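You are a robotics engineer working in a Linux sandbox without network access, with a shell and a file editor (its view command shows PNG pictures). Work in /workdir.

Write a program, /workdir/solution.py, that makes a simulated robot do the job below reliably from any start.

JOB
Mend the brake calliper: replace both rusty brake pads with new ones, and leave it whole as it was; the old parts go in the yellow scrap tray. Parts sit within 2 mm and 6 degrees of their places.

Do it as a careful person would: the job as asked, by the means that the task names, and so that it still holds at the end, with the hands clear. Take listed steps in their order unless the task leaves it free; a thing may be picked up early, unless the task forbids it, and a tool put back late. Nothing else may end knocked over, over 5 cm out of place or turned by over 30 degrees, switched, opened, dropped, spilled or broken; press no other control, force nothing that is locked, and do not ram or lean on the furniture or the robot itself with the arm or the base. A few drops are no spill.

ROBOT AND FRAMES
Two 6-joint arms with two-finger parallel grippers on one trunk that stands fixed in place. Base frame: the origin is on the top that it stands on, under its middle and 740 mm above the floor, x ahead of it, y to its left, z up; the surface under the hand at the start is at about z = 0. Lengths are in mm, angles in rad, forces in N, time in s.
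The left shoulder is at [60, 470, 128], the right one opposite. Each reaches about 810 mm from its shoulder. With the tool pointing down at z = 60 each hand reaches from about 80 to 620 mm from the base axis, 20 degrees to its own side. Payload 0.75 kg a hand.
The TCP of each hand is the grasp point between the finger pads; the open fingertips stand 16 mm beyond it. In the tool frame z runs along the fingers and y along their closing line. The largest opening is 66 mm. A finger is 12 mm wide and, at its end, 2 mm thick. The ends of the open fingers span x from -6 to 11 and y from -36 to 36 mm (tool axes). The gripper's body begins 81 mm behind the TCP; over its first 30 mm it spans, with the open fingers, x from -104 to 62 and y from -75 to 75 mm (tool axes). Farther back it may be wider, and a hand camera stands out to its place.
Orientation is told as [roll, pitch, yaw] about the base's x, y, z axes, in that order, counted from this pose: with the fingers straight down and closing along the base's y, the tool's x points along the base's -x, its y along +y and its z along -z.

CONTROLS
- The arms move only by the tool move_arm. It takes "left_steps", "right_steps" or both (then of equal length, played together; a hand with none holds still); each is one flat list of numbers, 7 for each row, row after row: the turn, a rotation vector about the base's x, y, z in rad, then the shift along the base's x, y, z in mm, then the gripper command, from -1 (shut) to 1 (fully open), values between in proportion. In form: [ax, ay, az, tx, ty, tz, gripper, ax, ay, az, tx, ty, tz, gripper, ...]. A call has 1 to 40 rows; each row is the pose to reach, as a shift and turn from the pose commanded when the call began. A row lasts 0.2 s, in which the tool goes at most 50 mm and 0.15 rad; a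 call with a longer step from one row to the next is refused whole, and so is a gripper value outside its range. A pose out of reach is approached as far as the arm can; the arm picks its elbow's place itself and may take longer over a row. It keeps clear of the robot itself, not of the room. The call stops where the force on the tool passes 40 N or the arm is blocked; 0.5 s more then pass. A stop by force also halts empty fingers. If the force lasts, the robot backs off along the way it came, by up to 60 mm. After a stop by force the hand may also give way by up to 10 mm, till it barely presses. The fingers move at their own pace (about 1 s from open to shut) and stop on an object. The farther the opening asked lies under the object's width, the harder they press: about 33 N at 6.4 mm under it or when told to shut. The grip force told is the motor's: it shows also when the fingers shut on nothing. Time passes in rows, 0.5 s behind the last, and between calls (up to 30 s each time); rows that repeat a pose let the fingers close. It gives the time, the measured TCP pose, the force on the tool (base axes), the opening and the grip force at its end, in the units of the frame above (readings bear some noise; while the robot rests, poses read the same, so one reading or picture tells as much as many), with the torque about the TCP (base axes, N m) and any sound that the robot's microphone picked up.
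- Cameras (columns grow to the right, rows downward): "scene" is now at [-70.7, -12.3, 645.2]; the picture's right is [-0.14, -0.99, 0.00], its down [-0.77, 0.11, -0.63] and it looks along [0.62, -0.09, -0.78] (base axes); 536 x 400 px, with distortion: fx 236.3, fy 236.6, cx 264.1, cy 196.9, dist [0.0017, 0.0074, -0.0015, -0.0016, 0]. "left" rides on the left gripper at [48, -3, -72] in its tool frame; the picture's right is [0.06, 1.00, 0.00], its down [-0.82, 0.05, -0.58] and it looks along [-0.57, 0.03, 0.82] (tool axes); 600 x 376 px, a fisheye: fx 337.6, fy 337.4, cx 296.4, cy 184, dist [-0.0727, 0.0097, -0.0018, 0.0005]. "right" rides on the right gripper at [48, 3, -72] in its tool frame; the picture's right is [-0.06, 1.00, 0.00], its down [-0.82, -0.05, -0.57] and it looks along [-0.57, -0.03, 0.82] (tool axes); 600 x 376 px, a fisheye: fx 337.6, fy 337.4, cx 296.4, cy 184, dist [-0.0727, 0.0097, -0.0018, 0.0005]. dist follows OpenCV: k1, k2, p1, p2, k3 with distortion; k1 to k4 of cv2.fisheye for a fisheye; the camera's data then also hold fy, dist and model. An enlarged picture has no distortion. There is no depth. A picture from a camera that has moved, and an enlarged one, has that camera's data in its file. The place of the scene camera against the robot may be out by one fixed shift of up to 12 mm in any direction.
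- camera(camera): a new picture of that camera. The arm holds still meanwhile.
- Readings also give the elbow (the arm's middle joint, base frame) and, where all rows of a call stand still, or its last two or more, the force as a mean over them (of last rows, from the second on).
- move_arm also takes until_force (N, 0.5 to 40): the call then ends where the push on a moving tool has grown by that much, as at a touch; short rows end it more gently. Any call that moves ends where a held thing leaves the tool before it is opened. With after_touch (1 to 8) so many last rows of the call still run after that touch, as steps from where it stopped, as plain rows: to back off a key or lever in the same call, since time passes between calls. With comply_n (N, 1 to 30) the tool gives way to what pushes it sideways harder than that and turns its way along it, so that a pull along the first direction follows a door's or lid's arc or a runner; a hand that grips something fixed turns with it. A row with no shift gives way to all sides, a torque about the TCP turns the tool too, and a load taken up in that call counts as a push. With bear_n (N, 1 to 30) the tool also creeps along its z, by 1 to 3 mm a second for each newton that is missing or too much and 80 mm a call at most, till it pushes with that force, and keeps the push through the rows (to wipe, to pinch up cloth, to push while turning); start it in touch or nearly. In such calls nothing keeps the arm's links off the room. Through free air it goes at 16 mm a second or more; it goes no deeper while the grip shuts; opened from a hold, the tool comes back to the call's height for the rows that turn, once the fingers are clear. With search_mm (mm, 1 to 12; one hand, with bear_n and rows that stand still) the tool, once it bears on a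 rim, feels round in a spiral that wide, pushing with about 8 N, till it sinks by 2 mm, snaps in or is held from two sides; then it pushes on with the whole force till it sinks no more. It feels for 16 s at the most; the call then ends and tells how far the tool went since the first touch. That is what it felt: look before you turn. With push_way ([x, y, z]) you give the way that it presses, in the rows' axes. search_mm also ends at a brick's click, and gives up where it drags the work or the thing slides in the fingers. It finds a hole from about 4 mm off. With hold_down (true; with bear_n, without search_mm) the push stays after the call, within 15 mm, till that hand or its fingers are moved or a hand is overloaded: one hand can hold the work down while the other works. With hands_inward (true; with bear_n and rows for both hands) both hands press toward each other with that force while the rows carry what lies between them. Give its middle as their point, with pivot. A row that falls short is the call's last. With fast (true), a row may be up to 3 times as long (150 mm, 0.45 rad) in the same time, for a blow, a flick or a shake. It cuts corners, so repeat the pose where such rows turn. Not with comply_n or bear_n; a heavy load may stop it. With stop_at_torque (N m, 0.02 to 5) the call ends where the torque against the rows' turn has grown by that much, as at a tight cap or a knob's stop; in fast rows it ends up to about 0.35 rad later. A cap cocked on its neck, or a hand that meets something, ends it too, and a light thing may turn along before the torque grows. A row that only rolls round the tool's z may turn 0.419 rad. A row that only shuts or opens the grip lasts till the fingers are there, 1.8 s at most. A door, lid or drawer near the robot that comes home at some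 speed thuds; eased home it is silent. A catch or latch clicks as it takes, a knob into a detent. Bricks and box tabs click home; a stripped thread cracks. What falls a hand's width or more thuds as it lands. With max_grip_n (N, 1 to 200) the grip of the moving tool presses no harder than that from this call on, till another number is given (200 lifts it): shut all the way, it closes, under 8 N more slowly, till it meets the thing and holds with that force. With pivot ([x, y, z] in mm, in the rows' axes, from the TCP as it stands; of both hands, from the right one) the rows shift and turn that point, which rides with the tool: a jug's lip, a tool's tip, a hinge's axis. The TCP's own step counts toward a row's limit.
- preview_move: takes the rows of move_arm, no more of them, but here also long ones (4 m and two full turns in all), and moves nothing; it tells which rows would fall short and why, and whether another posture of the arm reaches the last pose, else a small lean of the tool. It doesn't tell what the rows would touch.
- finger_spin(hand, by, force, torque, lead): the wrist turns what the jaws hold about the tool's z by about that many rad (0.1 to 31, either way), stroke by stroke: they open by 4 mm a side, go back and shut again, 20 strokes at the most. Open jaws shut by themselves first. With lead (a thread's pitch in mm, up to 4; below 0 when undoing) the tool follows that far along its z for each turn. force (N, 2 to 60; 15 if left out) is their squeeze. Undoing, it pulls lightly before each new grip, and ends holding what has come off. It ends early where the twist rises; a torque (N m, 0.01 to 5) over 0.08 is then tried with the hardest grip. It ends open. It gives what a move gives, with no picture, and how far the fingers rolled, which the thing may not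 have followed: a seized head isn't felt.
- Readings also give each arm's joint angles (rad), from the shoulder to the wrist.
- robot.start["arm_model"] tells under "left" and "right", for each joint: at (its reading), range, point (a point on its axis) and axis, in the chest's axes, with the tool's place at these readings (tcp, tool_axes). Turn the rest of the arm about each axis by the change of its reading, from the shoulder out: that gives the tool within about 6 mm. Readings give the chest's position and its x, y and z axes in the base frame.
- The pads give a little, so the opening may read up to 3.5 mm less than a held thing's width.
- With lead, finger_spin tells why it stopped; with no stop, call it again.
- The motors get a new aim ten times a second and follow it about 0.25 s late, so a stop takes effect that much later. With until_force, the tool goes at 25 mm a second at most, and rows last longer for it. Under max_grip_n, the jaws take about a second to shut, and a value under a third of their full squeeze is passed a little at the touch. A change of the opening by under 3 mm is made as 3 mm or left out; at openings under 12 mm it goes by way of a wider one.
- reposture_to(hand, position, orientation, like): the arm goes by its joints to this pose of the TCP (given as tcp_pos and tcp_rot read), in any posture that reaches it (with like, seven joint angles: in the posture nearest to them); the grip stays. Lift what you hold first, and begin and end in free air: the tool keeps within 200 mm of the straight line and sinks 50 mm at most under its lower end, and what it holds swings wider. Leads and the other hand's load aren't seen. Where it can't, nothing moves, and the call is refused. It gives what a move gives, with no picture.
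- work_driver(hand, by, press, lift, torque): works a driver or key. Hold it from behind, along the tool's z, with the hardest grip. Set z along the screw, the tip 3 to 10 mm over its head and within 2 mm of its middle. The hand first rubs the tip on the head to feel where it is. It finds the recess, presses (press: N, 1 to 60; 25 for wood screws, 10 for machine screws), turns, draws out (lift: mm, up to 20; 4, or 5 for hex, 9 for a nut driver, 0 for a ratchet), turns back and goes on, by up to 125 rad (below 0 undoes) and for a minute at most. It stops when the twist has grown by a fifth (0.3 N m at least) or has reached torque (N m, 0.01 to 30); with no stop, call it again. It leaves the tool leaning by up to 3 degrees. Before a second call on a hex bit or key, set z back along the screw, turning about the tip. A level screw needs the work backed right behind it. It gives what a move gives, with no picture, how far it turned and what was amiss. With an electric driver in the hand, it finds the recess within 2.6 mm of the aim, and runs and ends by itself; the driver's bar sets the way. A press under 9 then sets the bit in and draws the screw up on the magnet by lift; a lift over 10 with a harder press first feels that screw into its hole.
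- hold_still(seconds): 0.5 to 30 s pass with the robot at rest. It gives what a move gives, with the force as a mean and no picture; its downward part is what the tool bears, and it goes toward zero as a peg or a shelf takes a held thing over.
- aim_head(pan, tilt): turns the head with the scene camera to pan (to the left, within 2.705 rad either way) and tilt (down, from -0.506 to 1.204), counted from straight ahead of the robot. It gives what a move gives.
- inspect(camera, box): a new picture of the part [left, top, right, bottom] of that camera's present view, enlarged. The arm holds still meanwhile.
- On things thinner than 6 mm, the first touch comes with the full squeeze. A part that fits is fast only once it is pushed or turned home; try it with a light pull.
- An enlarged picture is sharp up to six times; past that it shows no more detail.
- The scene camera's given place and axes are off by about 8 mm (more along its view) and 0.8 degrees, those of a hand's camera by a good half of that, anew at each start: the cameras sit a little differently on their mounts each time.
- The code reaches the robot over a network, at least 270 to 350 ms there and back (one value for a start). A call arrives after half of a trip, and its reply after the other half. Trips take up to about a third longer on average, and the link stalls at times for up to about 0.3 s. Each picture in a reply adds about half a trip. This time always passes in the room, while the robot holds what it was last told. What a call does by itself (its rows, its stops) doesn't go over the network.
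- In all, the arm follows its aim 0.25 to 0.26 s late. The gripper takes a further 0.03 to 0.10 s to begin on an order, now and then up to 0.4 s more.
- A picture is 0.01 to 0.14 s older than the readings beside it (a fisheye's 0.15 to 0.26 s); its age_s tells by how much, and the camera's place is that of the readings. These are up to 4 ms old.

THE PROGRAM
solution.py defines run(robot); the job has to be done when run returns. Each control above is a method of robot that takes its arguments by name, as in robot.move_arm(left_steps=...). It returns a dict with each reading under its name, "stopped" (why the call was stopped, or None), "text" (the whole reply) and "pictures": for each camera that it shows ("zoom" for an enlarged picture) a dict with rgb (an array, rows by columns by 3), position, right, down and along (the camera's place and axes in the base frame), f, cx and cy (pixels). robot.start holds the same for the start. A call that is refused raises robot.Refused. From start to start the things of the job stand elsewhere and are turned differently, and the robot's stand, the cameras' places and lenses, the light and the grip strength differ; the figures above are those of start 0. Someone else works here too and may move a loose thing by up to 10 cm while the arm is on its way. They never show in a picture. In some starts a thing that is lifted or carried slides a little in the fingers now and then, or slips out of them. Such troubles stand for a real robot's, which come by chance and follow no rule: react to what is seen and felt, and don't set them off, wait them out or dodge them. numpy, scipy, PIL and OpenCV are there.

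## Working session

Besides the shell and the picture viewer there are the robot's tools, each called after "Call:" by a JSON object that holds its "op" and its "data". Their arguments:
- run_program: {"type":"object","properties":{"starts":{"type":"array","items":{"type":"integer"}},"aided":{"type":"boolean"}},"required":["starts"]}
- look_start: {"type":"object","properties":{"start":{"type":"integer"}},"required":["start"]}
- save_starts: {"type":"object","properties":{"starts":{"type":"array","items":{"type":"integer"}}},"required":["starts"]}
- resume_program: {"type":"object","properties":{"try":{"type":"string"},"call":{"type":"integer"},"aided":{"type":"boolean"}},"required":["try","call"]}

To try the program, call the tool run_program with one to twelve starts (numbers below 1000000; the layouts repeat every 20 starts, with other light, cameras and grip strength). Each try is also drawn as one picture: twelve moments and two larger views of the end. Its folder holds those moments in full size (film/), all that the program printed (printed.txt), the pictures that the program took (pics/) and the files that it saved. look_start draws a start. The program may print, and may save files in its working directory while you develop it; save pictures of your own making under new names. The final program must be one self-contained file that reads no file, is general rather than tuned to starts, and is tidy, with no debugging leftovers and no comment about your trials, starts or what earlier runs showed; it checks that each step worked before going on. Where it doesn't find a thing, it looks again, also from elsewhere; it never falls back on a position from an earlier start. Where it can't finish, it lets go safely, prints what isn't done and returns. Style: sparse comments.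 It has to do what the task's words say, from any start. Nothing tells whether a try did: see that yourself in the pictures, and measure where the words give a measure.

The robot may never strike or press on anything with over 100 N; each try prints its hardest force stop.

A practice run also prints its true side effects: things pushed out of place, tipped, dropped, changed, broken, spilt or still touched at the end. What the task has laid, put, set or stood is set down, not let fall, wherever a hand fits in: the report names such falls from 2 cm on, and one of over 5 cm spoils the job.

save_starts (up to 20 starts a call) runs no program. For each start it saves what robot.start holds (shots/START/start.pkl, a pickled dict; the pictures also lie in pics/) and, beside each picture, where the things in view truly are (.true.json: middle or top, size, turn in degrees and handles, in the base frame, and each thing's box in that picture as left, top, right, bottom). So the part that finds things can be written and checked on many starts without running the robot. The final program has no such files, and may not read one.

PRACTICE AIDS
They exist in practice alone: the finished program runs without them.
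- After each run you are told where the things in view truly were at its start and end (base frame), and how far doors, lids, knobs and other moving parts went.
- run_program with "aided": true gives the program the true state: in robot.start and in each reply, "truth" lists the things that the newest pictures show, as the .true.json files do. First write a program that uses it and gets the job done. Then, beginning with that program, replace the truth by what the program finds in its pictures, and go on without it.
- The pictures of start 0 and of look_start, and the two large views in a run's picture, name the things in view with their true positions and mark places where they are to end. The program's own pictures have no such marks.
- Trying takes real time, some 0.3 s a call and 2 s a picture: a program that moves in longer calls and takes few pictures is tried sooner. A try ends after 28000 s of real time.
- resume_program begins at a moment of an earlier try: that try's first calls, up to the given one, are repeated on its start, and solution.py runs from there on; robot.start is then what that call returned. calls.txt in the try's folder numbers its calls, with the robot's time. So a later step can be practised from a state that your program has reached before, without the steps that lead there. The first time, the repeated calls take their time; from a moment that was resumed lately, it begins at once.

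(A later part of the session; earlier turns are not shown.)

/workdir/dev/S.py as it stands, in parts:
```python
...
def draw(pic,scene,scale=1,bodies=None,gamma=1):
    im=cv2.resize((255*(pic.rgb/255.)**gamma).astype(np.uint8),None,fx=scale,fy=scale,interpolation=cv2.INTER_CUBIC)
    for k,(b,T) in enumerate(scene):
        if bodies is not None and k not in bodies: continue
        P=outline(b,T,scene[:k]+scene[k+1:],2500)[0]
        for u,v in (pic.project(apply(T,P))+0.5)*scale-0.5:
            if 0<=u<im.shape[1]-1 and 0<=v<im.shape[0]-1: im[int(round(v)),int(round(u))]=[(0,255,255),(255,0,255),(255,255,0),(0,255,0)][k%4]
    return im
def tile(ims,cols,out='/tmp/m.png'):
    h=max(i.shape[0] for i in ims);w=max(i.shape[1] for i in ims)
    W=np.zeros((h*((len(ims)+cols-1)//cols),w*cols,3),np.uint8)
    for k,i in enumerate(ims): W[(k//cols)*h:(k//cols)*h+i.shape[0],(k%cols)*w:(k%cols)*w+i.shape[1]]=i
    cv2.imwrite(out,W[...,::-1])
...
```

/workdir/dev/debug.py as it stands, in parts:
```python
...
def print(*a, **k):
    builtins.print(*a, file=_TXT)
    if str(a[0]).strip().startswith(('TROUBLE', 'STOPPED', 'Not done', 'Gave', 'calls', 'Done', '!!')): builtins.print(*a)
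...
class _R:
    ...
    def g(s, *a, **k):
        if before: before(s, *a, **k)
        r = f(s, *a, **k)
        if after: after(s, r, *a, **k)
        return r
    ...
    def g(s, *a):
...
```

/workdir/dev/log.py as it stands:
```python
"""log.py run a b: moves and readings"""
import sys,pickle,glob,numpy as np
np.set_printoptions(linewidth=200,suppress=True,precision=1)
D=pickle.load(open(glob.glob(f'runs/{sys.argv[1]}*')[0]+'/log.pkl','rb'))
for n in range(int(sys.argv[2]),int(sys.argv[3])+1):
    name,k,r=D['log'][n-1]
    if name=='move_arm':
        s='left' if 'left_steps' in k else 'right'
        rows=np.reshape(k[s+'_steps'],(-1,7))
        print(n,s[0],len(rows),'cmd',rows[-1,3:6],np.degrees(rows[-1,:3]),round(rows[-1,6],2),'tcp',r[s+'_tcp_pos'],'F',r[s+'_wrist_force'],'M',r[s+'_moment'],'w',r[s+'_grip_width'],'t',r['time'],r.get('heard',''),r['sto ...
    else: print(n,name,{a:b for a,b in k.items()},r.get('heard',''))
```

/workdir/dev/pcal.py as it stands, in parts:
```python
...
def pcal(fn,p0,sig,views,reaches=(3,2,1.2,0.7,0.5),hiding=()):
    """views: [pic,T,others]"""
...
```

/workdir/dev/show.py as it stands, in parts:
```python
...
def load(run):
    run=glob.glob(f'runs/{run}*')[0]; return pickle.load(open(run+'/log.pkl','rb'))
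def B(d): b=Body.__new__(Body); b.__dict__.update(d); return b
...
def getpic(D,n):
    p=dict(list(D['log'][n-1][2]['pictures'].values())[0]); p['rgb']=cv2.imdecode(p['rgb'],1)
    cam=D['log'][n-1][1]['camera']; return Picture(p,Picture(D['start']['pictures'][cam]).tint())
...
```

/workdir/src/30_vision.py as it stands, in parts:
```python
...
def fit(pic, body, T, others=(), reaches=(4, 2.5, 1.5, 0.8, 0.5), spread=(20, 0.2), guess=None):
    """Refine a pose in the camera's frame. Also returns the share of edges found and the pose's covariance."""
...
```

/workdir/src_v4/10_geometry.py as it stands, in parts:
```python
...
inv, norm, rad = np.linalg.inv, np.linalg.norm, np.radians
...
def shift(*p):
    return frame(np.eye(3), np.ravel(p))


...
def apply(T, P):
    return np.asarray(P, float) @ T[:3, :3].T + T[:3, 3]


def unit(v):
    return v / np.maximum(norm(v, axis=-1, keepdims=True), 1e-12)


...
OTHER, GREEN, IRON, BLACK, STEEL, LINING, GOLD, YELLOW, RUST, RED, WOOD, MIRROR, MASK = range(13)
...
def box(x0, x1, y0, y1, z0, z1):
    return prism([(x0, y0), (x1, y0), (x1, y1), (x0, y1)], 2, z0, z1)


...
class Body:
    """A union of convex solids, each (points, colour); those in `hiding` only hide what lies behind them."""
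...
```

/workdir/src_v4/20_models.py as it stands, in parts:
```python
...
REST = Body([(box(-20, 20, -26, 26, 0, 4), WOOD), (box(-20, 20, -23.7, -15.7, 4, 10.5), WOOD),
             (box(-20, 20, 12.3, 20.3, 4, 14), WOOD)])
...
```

```bash
cd /workdir && python3 dev/log.py 026_start63 256 276 | cut -c1-220; echo; awk '/^== fit_pin/{f=1} f' runs/026_start76/log.txt | head -12 | cut -c1-160; python3 dev/show.py 026_start63 3 0.8 70,258,259,262,263,335
```

```text
256 r 12 cmd [ -70.7 -202.5  -56.5] [-5.5 -0.6 -0.6] -0.24 tcp [80.8, -274.8, 81.1] F [1.6, 0.5, 3.0] M [-0.09, 0.06, 0.05] w 24.8 t 409.5  
257 r 1 cmd [-0.6 -0.2 -8.5] [-0.7  0.6 -0.4] -0.24 tcp [78.3, -274.5, 71.6] F [-1.7, 1.5, 3.1] M [-0.13, -0.08, -0.05] w 24.8 t 410.5  
258 inspect {'camera': 'right', 'box': [206, 32, 350, 176]} 
259 inspect {'camera': 'right', 'box': [225, 51, 360, 187]} 
260 r 3 cmd [ -4.4   1.1 -25. ] [1.4 0.1 0.6] -0.24 tcp [75.2, -274.1, 47.6] F [1.0, 0.4, 3.2] M [-0.08, -0.05, 0.06] w 24.8 t 413.8  
261 r 1 cmd [ 0.7  0.9 -0.1] [ 0.2 -0.1  0.2] -0.24 tcp [75.3, -272.6, 46.4] F [1.6, 1.0, 3.9] M [-0.08, 0.01, 0.03] w 24.8 t 415.1  
262 inspect {'camera': 'right', 'box': [191, 55, 358, 221]} 
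263 inspect {'camera': 'right', 'box': [212, 74, 362, 223]} 
264 r 5 cmd [  0.6   0.2 -22. ] [0.5 0.3 0.1] -0.24 tcp [74.6, -271.7, 26.4] F [-2.0, -4.9, 15.3] M [-0.32, -0.11, -0.07] w 24.8 t 418.4  
265 hold_still {'seconds': 1} 
266 hold_still {'seconds': 1} 
267 r 17 cmd [  4.2   1.9 144.1] [ 1.6 -0.9 -2. ] -0.24 tcp [79.0, -273.3, 160.7] F [-0.5, 1.1, -3.7] M [0.09, -0.07, -0.06] w 24.8 t 426.6  
268 r 3 cmd [ -2.6  -3.  -92. ] [-1.9  0.1  1.9] -0.24 tcp [77.1, -274.6, 75.8] F [0.0, 1.7, 2.4] M [-0.12, -0.04, -0.05] w 24.8 t 428.3  
269 inspect {'camera': 'right', 'box': [209, 37, 352, 180]} 
270 inspect {'camera': 'right', 'box': [223, 48, 355, 179]} 
271 r 3 cmd [ -1.3   2.  -28.8] [0.7 0.4 0. ] -0.24 tcp [76.1, -272.3, 48.2] F [2.3, 0.3, 3.7] M [-0.08, 0.03, 0.06] w 24.8 t 431.4  
272 inspect {'camera': 'right', 'box': [196, 53, 359, 216]} 
273 inspect {'camera': 'right', 'box': [216, 72, 364, 219]} 
274 r 5 cmd [ -1.    1.2 -23.1] [0.3 0.5 0.4] -0.24 tcp [74.2, -270.1, 26.0] F [0.0, -2.7, 12.8] M [-0.31, 0.01, 0.0] w 24.8 t 434.8  
275 r 1 cmd [ 0.6 -0.4 -0.6] [-0.1 -0.1 -0.2] -0.24 tcp [74.0, -269.5, 26.1] F [-2.3, -4.9, 17.0] M [-0.33, -0.08, -0.11] w 24.8 t 435.9  
276 hold_still {'seconds': 1} 

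== fit_pin 245
 248 r pin rest True 0.61 tip [ -3.7 -25.7  62.6] F [-0.7  0.1  2.9] w 24.5
   249 pad pin 0.95 0.87 0.95 at [ -2.8 -12.9  16.3] [  0.1 -29.9  -0.2]
 254 r pin rest True 0.84 tip [ -1.8 -25.   38.2] F [-0.5 -0.2 -2.8] w 24.5
   255 pad pin 0.94 0.94 0.94 at [ -2.2 -15.1  19.3] [ -0.7 -29.8   0.5]
 257 r pin rest True 0.73 tip [ -2.  -26.6  16.9] F [1.5 0.6 3.1] w 24.5
   258 pad pin 0.90 0.82 0.91 at [ -2.2 -16.2  20.3] [ -1.7 -29.8   0.7]
 260 r pin rest True 0.63 tip [ -3.  -25.8  14.3] F [ 2.4 -1.1  4.2] w 12.2
   261 pad pin 0.93 0.93 0.94 at [ -3.  -14.5  17.6] [ -0.3 -30.3   0.1] in hand [ 0.1 11.7  1.3] [-10.  -30.3   2.3]
 268 r calliper True 0.40 0.75 tip [  0.7 -93.   79.2] F [ 1.   2.6 -3.6] w 12.2
   269 pad pin 0.82 0.82 0.83 at [  2.5 -81.4  82.6] [0.2 0.8 0.2] in hand [ 0.1 12.1  1.7] [-10.1 -29.1   2.3]
 271 r calliper True 0.73 tip [ -1.7 -93.1  77.7] F [ 4.8  5.4 -2.1] w 12.2
```

View /tmp/m.png

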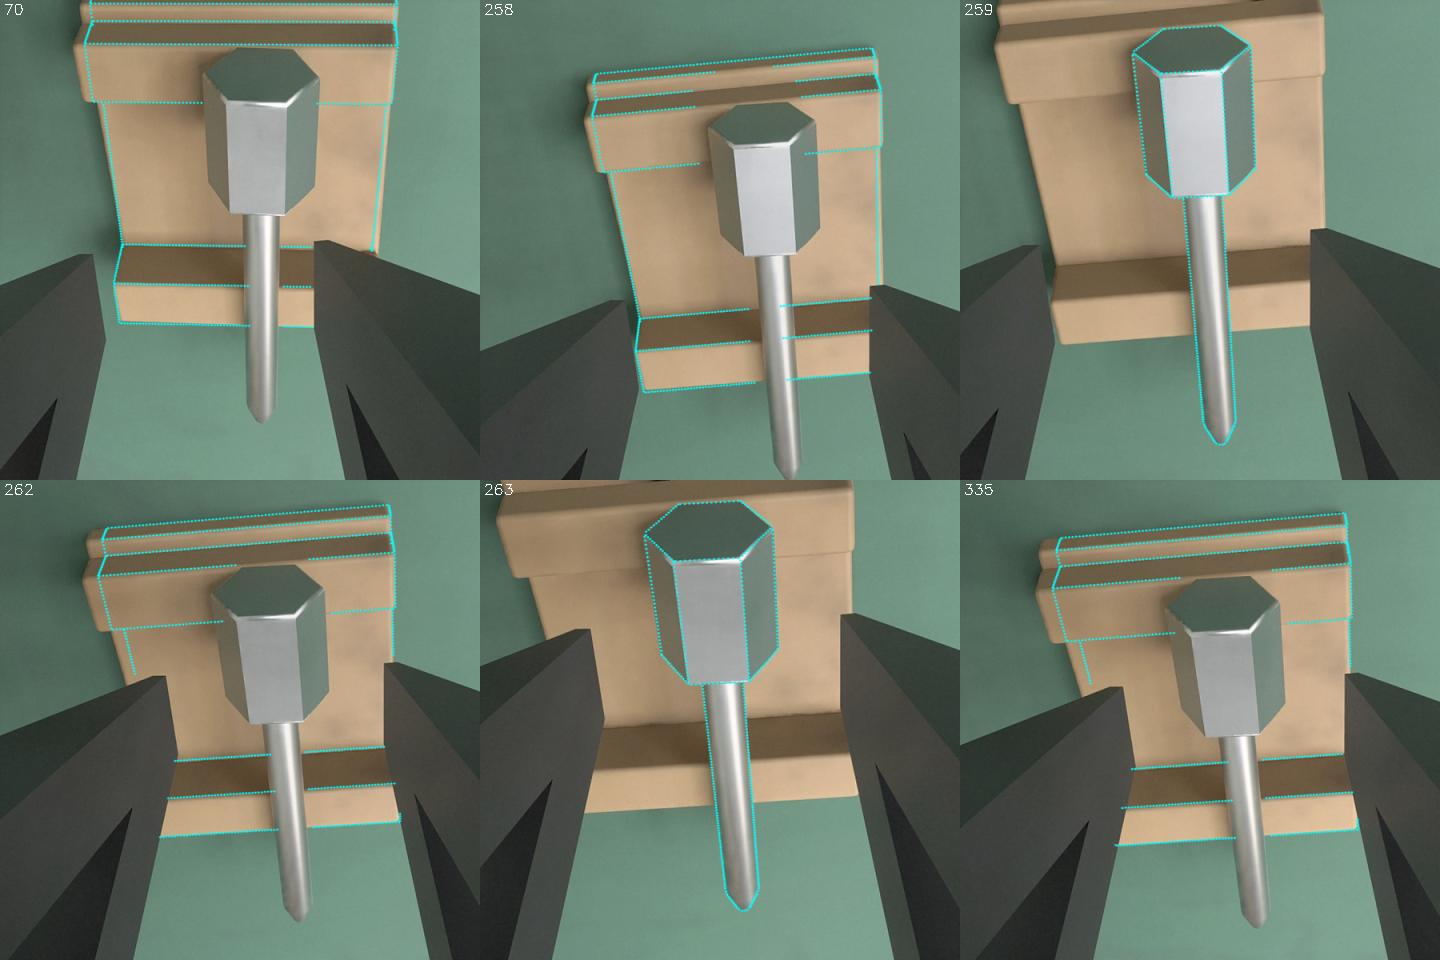

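```bash
cd /workdir && cat > /tmp/t.py <<'EOF'
import sys; sys.path.insert(0,'dev')
from show import *
np.set_printoptions(precision=1,suppress=True,linewidth=200)
for run in sys.argv[1:]:
    D=load(run); seen=set()
    for f in D['fits']:
        if f[1]!='track' or len(f[2]['shape'])!=3 or f[0] in seen: continue
        n=f[0]; seen.add(n)
        if n>275 and run.endswith('63'): continue
        fs=[g for g in D['fits'] if g[0]==n and g[1]=='track']; best=max(fs,key=lambda g:g[5][1])
        pic=getpic(D,n); others=[(B(o),U) for o,U in f[4]]; T0=best[5][0]
        mid=apply(T0,REST.middle); out=[]
        for d in (-8,-4,0,4,8):
            T,share,cov=fit(pic,REST,shift(unit(mid)*d)@T0,others,(3,2,1.2,0.7,0.5),(5,0.04))
            out.append(f'{norm(apply(T,REST.middle))-norm(mid):5.1f}/{share:.2f}')
        print(run,n,f'd {norm(mid):.0f} s {best[5][1]:.2f} |',' '.join(out))
EOF
python3 /tmp/t.py 026_start63 026_start76 026_start60 026_start70 026_start73
```

```text
026_start63 52 d 176 s 0.70 |   0.0/0.70  -0.0/0.70   0.0/0.70   0.0/0.70   0.0/0.70
026_start63 55 d 148 s 0.88 |  -0.1/0.89  -0.1/0.89  -0.1/0.89  -0.1/0.90   0.0/0.89
026_start63 58 d 137 s 0.90 |   0.0/0.90   0.0/0.89   0.0/0.89   0.0/0.89   1.4/0.56
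026_start63 63 d 132 s 0.80 |   0.0/0.82   0.0/0.82   0.0/0.82   0.0/0.82   2.6/0.60
026_start63 70 d 148 s 0.78 |  -6.3/0.64  -4.8/0.77   0.1/0.81   0.2/0.81   0.3/0.81
026_start63 258 d 160 s 0.84 |  -0.1/0.84  -0.0/0.84   0.0/0.84   0.0/0.84   0.0/0.84
026_start63 262 d 139 s 0.88 |  -7.6/0.49  -0.1/0.88  -0.0/0.88   0.0/0.88   0.1/0.88
026_start63 269 d 164 s 0.85 |   0.0/0.85   0.0/0.85   0.1/0.85   0.1/0.85   0.1/0.85
026_start63 272 d 140 s 0.89 |  -0.1/0.89  -0.1/0.89   0.1/0.89   0.1/0.88   0.2/0.88
026_start76 59 d 180 s 0.66 |  -0.0/0.65  -0.0/0.65  -0.0/0.65   0.0/0.65   0.0/0.66
026_start76 62 d 146 s 0.83 |  -0.2/0.84  -0.1/0.83  -0.0/0.82   0.0/0.83   5.9/0.85
026_start76 66 d 129 s 0.61 |   0.0/0.61   0.0/0.62   0.0/0.61   0.0/0.61   3.1/0.58
026_start76 71 d 128 s 0.62 |  -0.6/0.66  -0.2/0.65  -0.1/0.65  -0.0/0.63   1.7/0.60
026_start76 78 d 152 s 0.80 |   0.1/0.81   0.1/0.80   0.1/0.81   0.1/0.81   0.1/0.81
026_start76 248 d 163 s 0.61 |  -0.2/0.62   0.0/0.62   0.5/0.63   0.7/0.64   1.1/0.60
026_start76 254 d 144 s 0.84 |   0.0/0.85   0.1/0.84   0.1/0.85   0.1/0.84   0.1/0.85
026_start76 257 d 129 s 0.73 |   0.0/0.74   0.0/0.74   0.0/0.74   0.0/0.73   0.0/0.74
026_start76 260 d 124 s 0.63 |  -0.3/0.64  -0.2/0.64  -0.2/0.64  -0.2/0.64   0.9/0.45
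026_start60 56 d 170 s 0.68 |  -0.1/0.68  -0.0/0.67  -0.0/0.67   0.0/0.67   0.0/0.67
026_start60 59 d 139 s 0.92 |  -1.1/0.46  -0.1/0.92  -0.0/0.92  -0.0/0.92   1.4/0.49
026_start60 62 d 125 s 0.63 |   0.8/0.86   0.8/0.86   0.8/0.86   0.9/0.85   4.8/0.45
026_start60 65 d 116 s 0.62 |  -0.0/0.62  -0.0/0.62  -0.0/0.62  -0.0/0.62   1.7/0.54
026_start60 69 d 123 s 0.88 |  -6.7/0.48   0.0/0.88   0.1/0.88   0.1/0.88   0.1/0.88
026_start60 73 d 117 s 0.65 |  -0.0/0.67  -0.0/0.67   0.0/0.66   0.1/0.65   2.1/0.53
026_start60 80 d 140 s 0.81 |  -6.3/0.44   0.1/0.81   0.2/0.81   0.2/0.81   0.3/0.81
026_start60 251 d 157 s 0.81 |  -0.0/0.81  -0.0/0.81   0.0/0.80   0.0/0.81   0.1/0.81
026_start60 254 d 135 s 0.82 |   0.1/0.83   0.2/0.83   0.2/0.84   0.2/0.83   0.3/0.83
026_start60 260 d 119 s 0.66 |   0.0/0.65   0.0/0.66   0.0/0.66   0.1/0.66   5.1/0.51
026_start60 265 d 119 s 0.67 |  -0.0/0.68   0.0/0.69   0.1/0.68   0.1/0.68   3.2/0.52
026_start60 268 d 122 s 0.86 |  -0.0/0.87   0.0/0.86   0.0/0.87   0.0/0.87   4.7/0.50
026_start70 55 d 180 s 0.65 |  -0.0/0.64  -0.0/0.64  -0.0/0.64  -0.0/0.64   0.0/0.64
026_start70 58 d 147 s 0.90 |  -0.5/0.46  -0.1/0.90  -0.0/0.90  -0.0/0.90   0.0/0.90
026_start70 63 d 132 s 0.82 |  -5.9/0.59   0.1/0.82  -0.0/0.82   0.0/0.83   8.1/0.65
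026_start70 66 d 128 s 0.87 |  -6.5/0.68  -0.1/0.86   0.0/0.86   0.0/0.87   3.8/0.49
026_start70 73 d 146 s 0.77 |  -6.8/0.56  -0.2/0.78  -0.1/0.78  -0.1/0.78  -0.1/0.78
026_start70 262 d 162 s 0.64 |   0.8/0.76   1.5/0.75   1.6/0.77   1.6/0.81   1.6/0.79
026_start70 266 d 143 s 0.85 |  -0.0/0.85   0.0/0.85   0.0/0.85   0.1/0.84   4.5/0.55
026_start70 273 d 128 s 0.67 |   0.0/0.65   0.0/0.66   0.0/0.66   0.0/0.66   0.0/0.67
026_start70 276 d 128 s 0.69 |  -0.0/0.70  -0.0/0.70   0.0/0.69   0.0/0.70   5.0/0.57
026_start70 279 d 129 s 0.80 |   0.0/0.78   0.0/0.79   0.0/0.80   0.1/0.79   1.9/0.61
026_start73 57 d 179 s 0.75 |  -0.0/0.75  -0.0/0.75   0.0/0.75   0.0/0.75   0.0/0.75
026_start73 60 d 148 s 0.93 |  -0.1/0.92  -0.0/0.92  -0.0/0.92  -0.0/0.93   0.0/0.92
026_start73 63 d 129 s 0.51 |  -0.0/0.50  -0.0/0.50  -0.0/0.50  -0.0/0.49   5.2/0.50
026_start73 71 d 147 s 0.59 |  -0.1/0.61  -0.0/0.61  -0.0/0.60  -0.0/0.61  -0.0/0.61
026_start73 254 d 160 s 0.61 |  -0.3/0.62  -0.2/0.62  -0.2/0.62  -0.2/0.62   0.1/0.62
026_start73 257 d 144 s 0.75 |  -0.0/0.74  -0.0/0.74   0.0/0.74   0.1/0.73   0.1/0.73
026_start73 264 d 128 s 0.65 |   0.2/0.63   0.2/0.63   0.2/0.63   0.2/0.64   0.2/0.63
026_start73 268 d 129 s 0.69 |  -0.0/0.69   0.0/0.69   0.1/0.69   0.2/0.69   0.2/0.69
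026_start73 271 d 131 s 0.69 |  -6.2/0.59   0.0/0.69   0.1/0.69   0.1/0.69   3.3/0.66
```

```bash
cd /workdir && python3 dev/show.py 026_start73 4 0.75 57,60,63,71,254,257,264,268 && cp /tmp/m.png /tmp/m1.png; cat dev/t_rest.py | head -60; grep -A12 '"pin rest"' shots/0/pics/000_scene.true.json | head -40
```

```text
from pcal import *
def fn(p): return [(box(-20,20,-26,26,0,p['b']),WOOD),(box(-20,20,p['l0'],p['l1'],0.1,p['lh']),WOOD),(box(-20,20,p['h0'],p['h1'],0.1,14),WOOD)]
W=shift(175,-256,0)
pics=[Picture(loadpic('004_start0',n)) for n in (97,102,107)]
def pts(v):
    b,l0,l1,lh,h0,h1=v;hh=14
    return [[((20,-26,b),(168,294)),((-20,-26,b),(442,280)),((20,l0,lh),(167,311)),((-20,l0,lh),(449,296)),((-20,l1,lh),(449,354)),((20,l1,lh),(171,368)),((20,h0,b),(188,549)),((-20,h0,b),(441,537)),((20,h0,hh),(186,565)),((-20,h0,hh),(452,553))],
    [((-20,-26,b),(190,216)),((-20,26,b),(565,199)),((20,26,b),(555,481)),((20,-26,b),(208,492)),((-20,l0,lh),(197,216)),((-20,l1,lh),(253,214)),((20,l1,lh),(271,502)),((20,l0,lh),(217,503)),((-20,h0,hh),(468,204)),((-20,h1,hh),(531,202)),((20,h1,hh),(523,501)),((20,h0,hh),(467,503))],
    [((-20,l0,lh),(95,315)),((20,l0,lh),(341,431)),((20,l1,lh),(368,393)),((-20,l1,lh),(116,271)),((-20,l1,b),(123,253)),((20,l1,b),(368,371)),((-20,h1,hh),(240,33)),((20,h1,hh),(528,210)),((20,h0,hh),(491,256)),((-20,h1,b),(246,3)),((20,h1,b),(522,170)),((20,26,b),(551,128))]]
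def res(x):
    o=[]
    for k,(p,L) in enumerate(zip(pics,pts(x[:6]))):
        T=inv(p.pose)@nudge(W,x[6+6*k:12+6*k]); o.append((p.project(apply(T,[a for a,b in L]))-[b for a,b in L]).ravel())
    return np.concatenate(o)
r=least_squares(res,np.r_[5,-24,-16,10,12,20,np.zeros(18)],x_scale='jac');print(r.x[:6],r.fun.std(),r.x[6:].reshape(3,6))
views=[[p,inv(p.pose)@nudge(W,r.x[6+6*k:12+6*k]),[]] for k,p in enumerate(pics)]
P,Ts=pcal(fn,dict(zip('b l0 l1 lh h0 h1'.split(),r.x[:5].tolist()+[r.x[5]])),0.3,views,reaches=(0.7,0.5))
{"time_s": 0.0, "things": [{"name": "new brake pad", "centre": [249.0, -272.0, 31.0], "size": [8.0, 76.0, 51.0], "yaw": 81.0, "tilt": 3, "foot_top_z": [6.0, 57.0], "box": [331, 222, 338, 249]}, {"name": "new brake pad", "centre": [241.0, -319.0, 31.0], "size": [8.0, 76.0, 51.0], "yaw": -99.0, "tilt": 3, "foot_top_z": [6.0, 57.0], "box": [347, 223, 355, 250]}, {"name": "pad pin", "centre": [245.0, -77.0, 81.0], "size": [14.0, 12.0, 63.0], "yaw": -90.0, "tilt": 90, "foot_top_z": [74.0, 88.0], "box": [260, 230, 283, 236]}, {"name": "rusty brake pad", "centre": [245.0, -64.0, 66.0], "size": [8.0, 76.0, 51.0], "yaw": 90.0, "tilt": 1, "foot_top_z": [40.0, 91.0], "box": [263, 226, 269, 251]}, {"name": "rusty brake pad", "centre": [245.0, -76.0, 66.0], "size": [8.0, 76.0, 51.0], "yaw": -90.0, "tilt": 1, "foot_top_z": [40.0, 91.0], "box": [267, 225, 274, 251]}, {"name": "yellow scrap tray", "top": [225.0, 150.0, 4.0], "size": [156.0, 116.0], "yaw": -90.0}, {"name": "scrap tray", "centre": [225.0, 150.0, 14.0], "size": [170.0, 130.0, 28.0], "yaw": -90.0, "tilt": 0, "foot_top_z": [0.0, 28.0], "box": [156, 235, 223, 288]}, {"name": "leaflet", "centre": [478.0, -204.0, 133.0], "size": [420.0, 193.0, 265.0], "yaw": -85.0, "tilt": 0, "foot_top_z": [0.0, 265.0], "box":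 [235, 103, 367, 216]}, {"name": "pad stand", "centre": [245.0, -296.0, 10.0], "size": [80.0, 52.0, 20.0], "yaw": -99.0, "tilt": 0, "foot_top_z": [0.0, 20.0], "box": [327, 228, 358, 247]}, {"name": "pin rest", "centre": [175.0, -256.0, 7.0], "size": [52.0, 40.0, 14.0], "yaw": -90.0, "tilt": 0, "foot_top_z": [0.0, 14.0], "box": [325, 254, 346, 270]}, {"name": "slide guide", "centre": [324.0, -600.0, 9.0], "size": [13.0, 16.0, 17.0], "yaw": 0.0, "tilt": 0, "foot_top_z": [0.0, 17.0], "box": [418, 203, 426, 209]}, {"name": "roller weight", "centre": [254.0, -616.0, 16.0], "size": [20.0, 20.0, 15.0], "yaw": -180.0, "tilt": 90, "foot_top_z": [5.0, 27.0], "box": [435, 219, 444, 226]}, {"name": "roller weight", "centre": [197.0, -616.0, 16.0], "size": [20.0, 20.0, 15.0], "yaw": 0.0, "tilt": 90, "foot_top_z": [5.0, 27.0], "box": [446, 235, 456, 242]}, {"name": "slide guide", "centre": [324.0, -650.0, 9.0], "size": [13.0, 16.0, 17.0], "yaw": 0.0, "tilt": 0, "foot_top_z": [0.0, 17.0], "box": [432, 202, 440, 207]}, {"name": "roller weight", "centre": [254.0, -660.0, 16.0], "size": [20.0, 20.0, 15.0], "yaw": -180.0, "tilt": 90, "foot_top_z": [5.0, 27.0], "box": [448, 217, 458, 225]}, {"name": "roller weight", "centre": [197.0, -660.0, 16.0], "size": [20.0, 20.0, 15.0], "yaw": 0.0, "tilt": 90, "foot_top_z": [5.0, 27.0], "box": [459, 234, 470, 240]}]}
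```

View /tmp/m1.png

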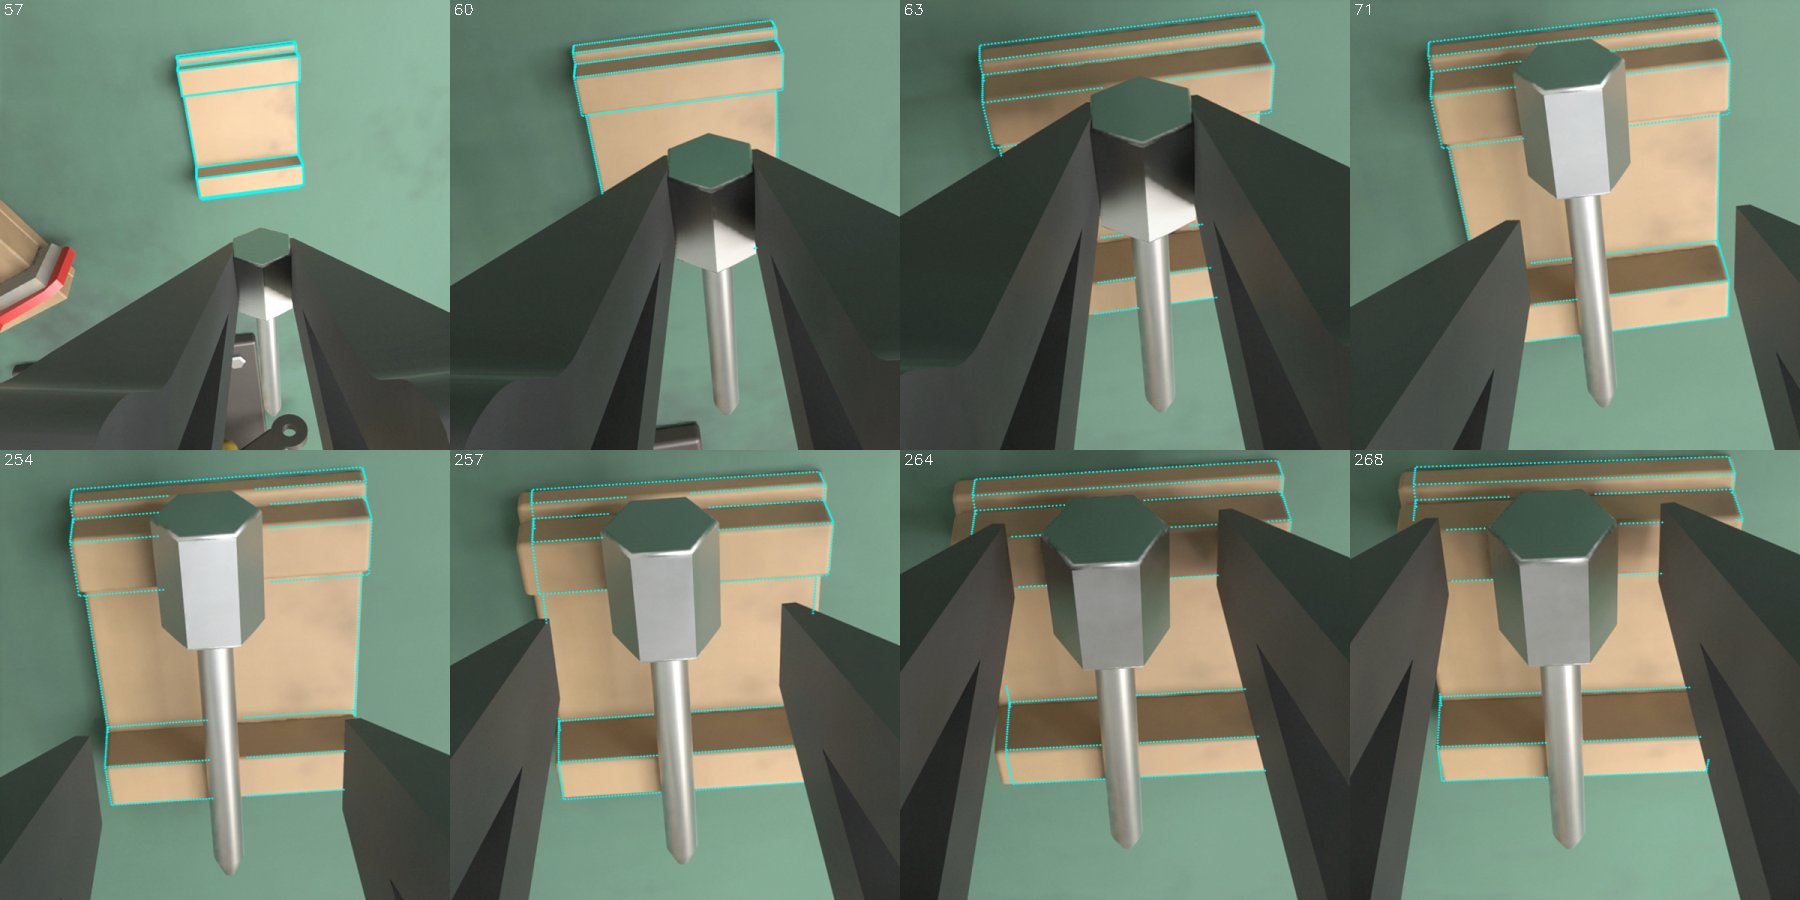

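```bash
cd /workdir && cat dev/pcal.py; python3 dev/show.py 026_start73 2 1.5 71r,257r
```

```text
from S import *
from scipy.optimize import least_squares
def pcal(fn,p0,sig,views,reaches=(3,2,1.2,0.7,0.5),hiding=()):
    """views: [pic,T,others]"""
    names=list(p0); n=len(names); x=np.r_[[p0[k] for k in names],np.zeros(6*len(views))]; x0=x.copy()
    P_=lambda x:dict(zip(names,x[:n]))
    pose=lambda x,k:views[k][1]@nudge(np.eye(4),x[n+6*k:n+6*k+6])
    for reach in reaches:
        S=fn(P_(x)); B=Body(S,hiding); V=np.vstack([p for p,_ in S]); E=B.edges
        pairs=np.c_[norm(E[:,None,:3]-V,axis=2).argmin(1),norm(E[:,None,3:6]-V,axis=2).argmin(1)]
        A,Bv=V[pairs[:,0]],V[pairs[:,1]];obs=[]
        for k,(p,_,oth) in enumerate(views):
            T=pose(x,k);P,tg,nn,ql,px=match_edges(p,T,outline(B,T,oth),reach); g=ql>0.15; P,tg,nn=P[g],tg[g],nn[g]
            t=np.clip(np.einsum('pek,ek->pe',P[:,None]-A,Bv-A)/np.sum((Bv-A)**2,1),0,1)
            j=norm(A+t[...,None]*(Bv-A)-P[:,None],axis=2).argmin(1); obs.append((pairs[j],t[np.arange(len(P)),j],tg,nn))
        def res(x):
            V=np.vstack([p for p,_ in fn(P_(x))]);out=[]
            for k,(pr,t,tg,nn) in enumerate(obs):
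                out.append(np.sum((views[k][0].project(apply(pose(x,k),V[pr[:,0]]*(1-t[:,None])+V[pr[:,1]]*t[:,None]))-tg)*nn,1))
            return np.concatenate(out+[(x[:n]-x0[:n])/sig,x[n:]/np.tile([10,10,10,.1,.1,.1],len(views))])
        r=least_squares(res,x,loss='cauchy',f_scale=max(reach,0.7),x_scale='jac',max_nfev=15);x=r.x
    print({k:round(float(v),2) for k,v in P_(x).items()},np.median(np.abs(r.fun)).round(2),len(r.fun))
    return P_(x),[pose(x,k) for k in range(len(views))]
```

View /tmp/m.png

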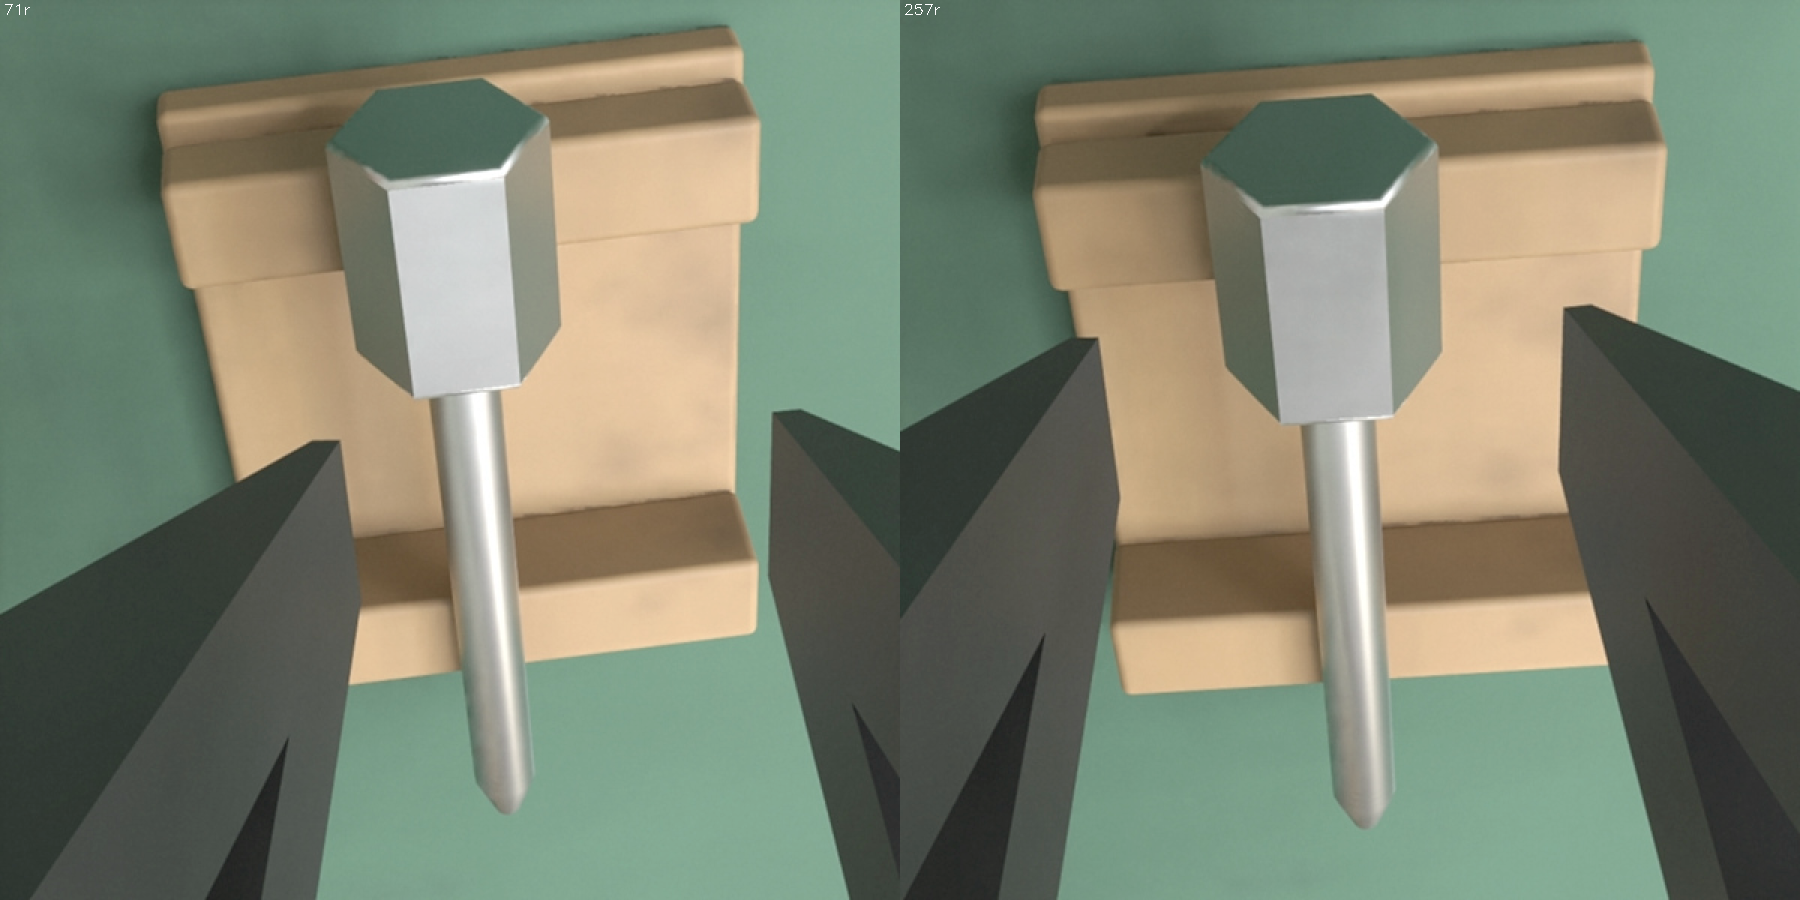

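```bash
cd /workdir && cat > dev/t_rest2.py <<'EOF'
from pcal import *
from show import load,getpic,B
import random
def fn(p): return [(box(-20,20,p['y0'],p['y1'],p['z0'],p['b']),WOOD),(box(-20,20,p['l0'],p['l1'],p['b']-0.05,p['lh']),WOOD),(box(-20,20,p['h0'],p['h1'],p['b']-0.05,14),WOOD)]
views=[]
for run in ['026_start60','026_start62','026_start63','026_start72','026_start73','026_start74','026_start78','023_start3','023_start46','023_start51','022_start12','024_start11']:
    D=load(run); seen=set()
    for f in D['fits']:
        if f[1] not in('track',) or len(f[2]['shape'])!=3 or f[0] in seen or np.ptp(f[2]['corners'][:,2])>15: continue
        n=f[0]; seen.add(n)
        best=max([g for g in D['fits'] if g[0]==n and g[1]==f[1] and g[2] is f[2]],key=lambda g:g[5][1])
        if best[5][1]<0.55: continue
        T=best[5][0]; eye=inv(T)[:3,3]
        views.append((run,n,eye,[getpic(D,n),T,[(B(o),U) for o,U in f[4]]]))
print(len(views))
# spread in viewing direction
sel=[views[0]]
while len(sel)<30: sel.append(max(views,key=lambda v:min(norm(v[2]-s[2]) for s in sel)))
for s in sel: print(s[0],s[1],s[2].round())
V=[s[3] for s in sel]
p0=dict(y0=-26,y1=26,z0=0,b=4,l0=-23.7,l1=-15.7,lh=10.5,h0=12.3,h1=20.3)
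P,Ts=pcal(fn,p0,0.3,V,reaches=(3,3,2,1.2,0.7,0.5))
print([round(float(norm(T[:3,3])-norm(v[1][:3,3])),1) for T,v in zip(Ts,V)])
body=Body(fn(P))
print([round(float(fit(v[0],body,T,v[2],(1.2,0.7,0.5),(5,0.04))[1]),2) for T,v in zip(Ts,V)])
tile([draw(v[0],[(body,T)]+v[2],0.55,[0]) for T,v in zip(Ts,V)][:20],5)
EOF
PYTHONPATH=dev timeout 570 python3 dev/t_rest2.py
```

```text
Traceback (most recent call last):
  File "/workdir/dev/t_rest2.py", line 1, in <module>
    from pcal import *
  File "/workdir/dev/pcal.py", line 1, in <module>
    from S import *
  File "/workdir/dev/S.py", line 2, in <module>
    for _f in sorted(glob.glob('/workdir/src/*.py')): exec(compile(open(_f).read(),_f,'exec'))
                                                      ~~~~^^^^^^^^^^^^^^^^^^^^^^^^^^^^^^^^^^^^
  File "/workdir/src/10_geometry.py", line 8, in <module>
    import cv2
ModuleNotFoundError: No module named 'cv2'
```

```bash
cd /workdir && timeout 570 python3 dev/t_rest2.py
```

```text
112
026_start60 56 [  8. -51. 169.]
023_start46 282 [103. 108. 107.]
023_start51 240 [ -3. 111. 125.]
023_start46 309 [ 27. -22. 254.]
026_start72 282 [ -1. -84.  93.]
023_start46 311 [110.  49. 138.]
023_start51 262 [22. 79. 89.]
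023_start51 72 [ 39. -73. 245.]
023_start46 336 [117.  47.  85.]
026_start73 254 [  1. -92. 138.]
023_start46 270 [102. 111. 148.]
023_start51 249 [ 19.  82. 127.]
022_start12 284 [ 49. -11. 231.]
026_start62 67 [ -2. -60. 126.]
023_start51 70 [  4. -43. 242.]
026_start63 52 [-17. -59. 171.]
024_start11 283 [ -2. -68. 152.]
026_start63 58 [-16. -86. 113.]
023_start46 319 [108.  50. 107.]
026_start60 69 [  9. -70. 108.]
026_start63 55 [-20. -76. 133.]
026_start78 59 [ -5. -47. 185.]
026_start73 257 [ 10. -85. 123.]
023_start51 247 [ 31. -59. 247.]
023_start46 266 [117. 108. 143.]
026_start73 60 [  4. -75. 135.]
026_start62 270 [ -5. -74. 115.]
026_start78 258 [ -3. -83. 154.]
022_start12 66 [  5. -30. 240.]
023_start46 276 [102. 107. 121.]
{'y0': -26.07, 'y1': 26.2, 'z0': 1.69, 'b': 4.72, 'l0': -23.66, 'l1': -16.0, 'lh': 10.14, 'h0': 12.45, 'h1': 19.96} 0.28 19710
[0.0, -3.3, -0.2, -0.1, -0.2, -3.5, -0.6, -0.4, -4.6, 0.1, -5.0, 0.1, 0.1, -2.9, 1.1, -0.6, -3.0, -7.0, -0.1, -4.7, 0.4, 0.4, -5.2, 0.9, -8.2, 0.5, -4.5, -5.4, -1.6, -2.5]
[0.79, 0.74, 0.86, 0.87, 0.91, 0.79, 0.68, 0.71, 0.67, 0.86, 0.75, 0.89, 0.78, 0.88, 0.81, 0.87, 0.79, 0.92, 0.65, 0.9, 0.95, 0.8, 0.82, 0.76, 0.78, 0.91, 0.86, 0.83, 0.82, 0.83]
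```

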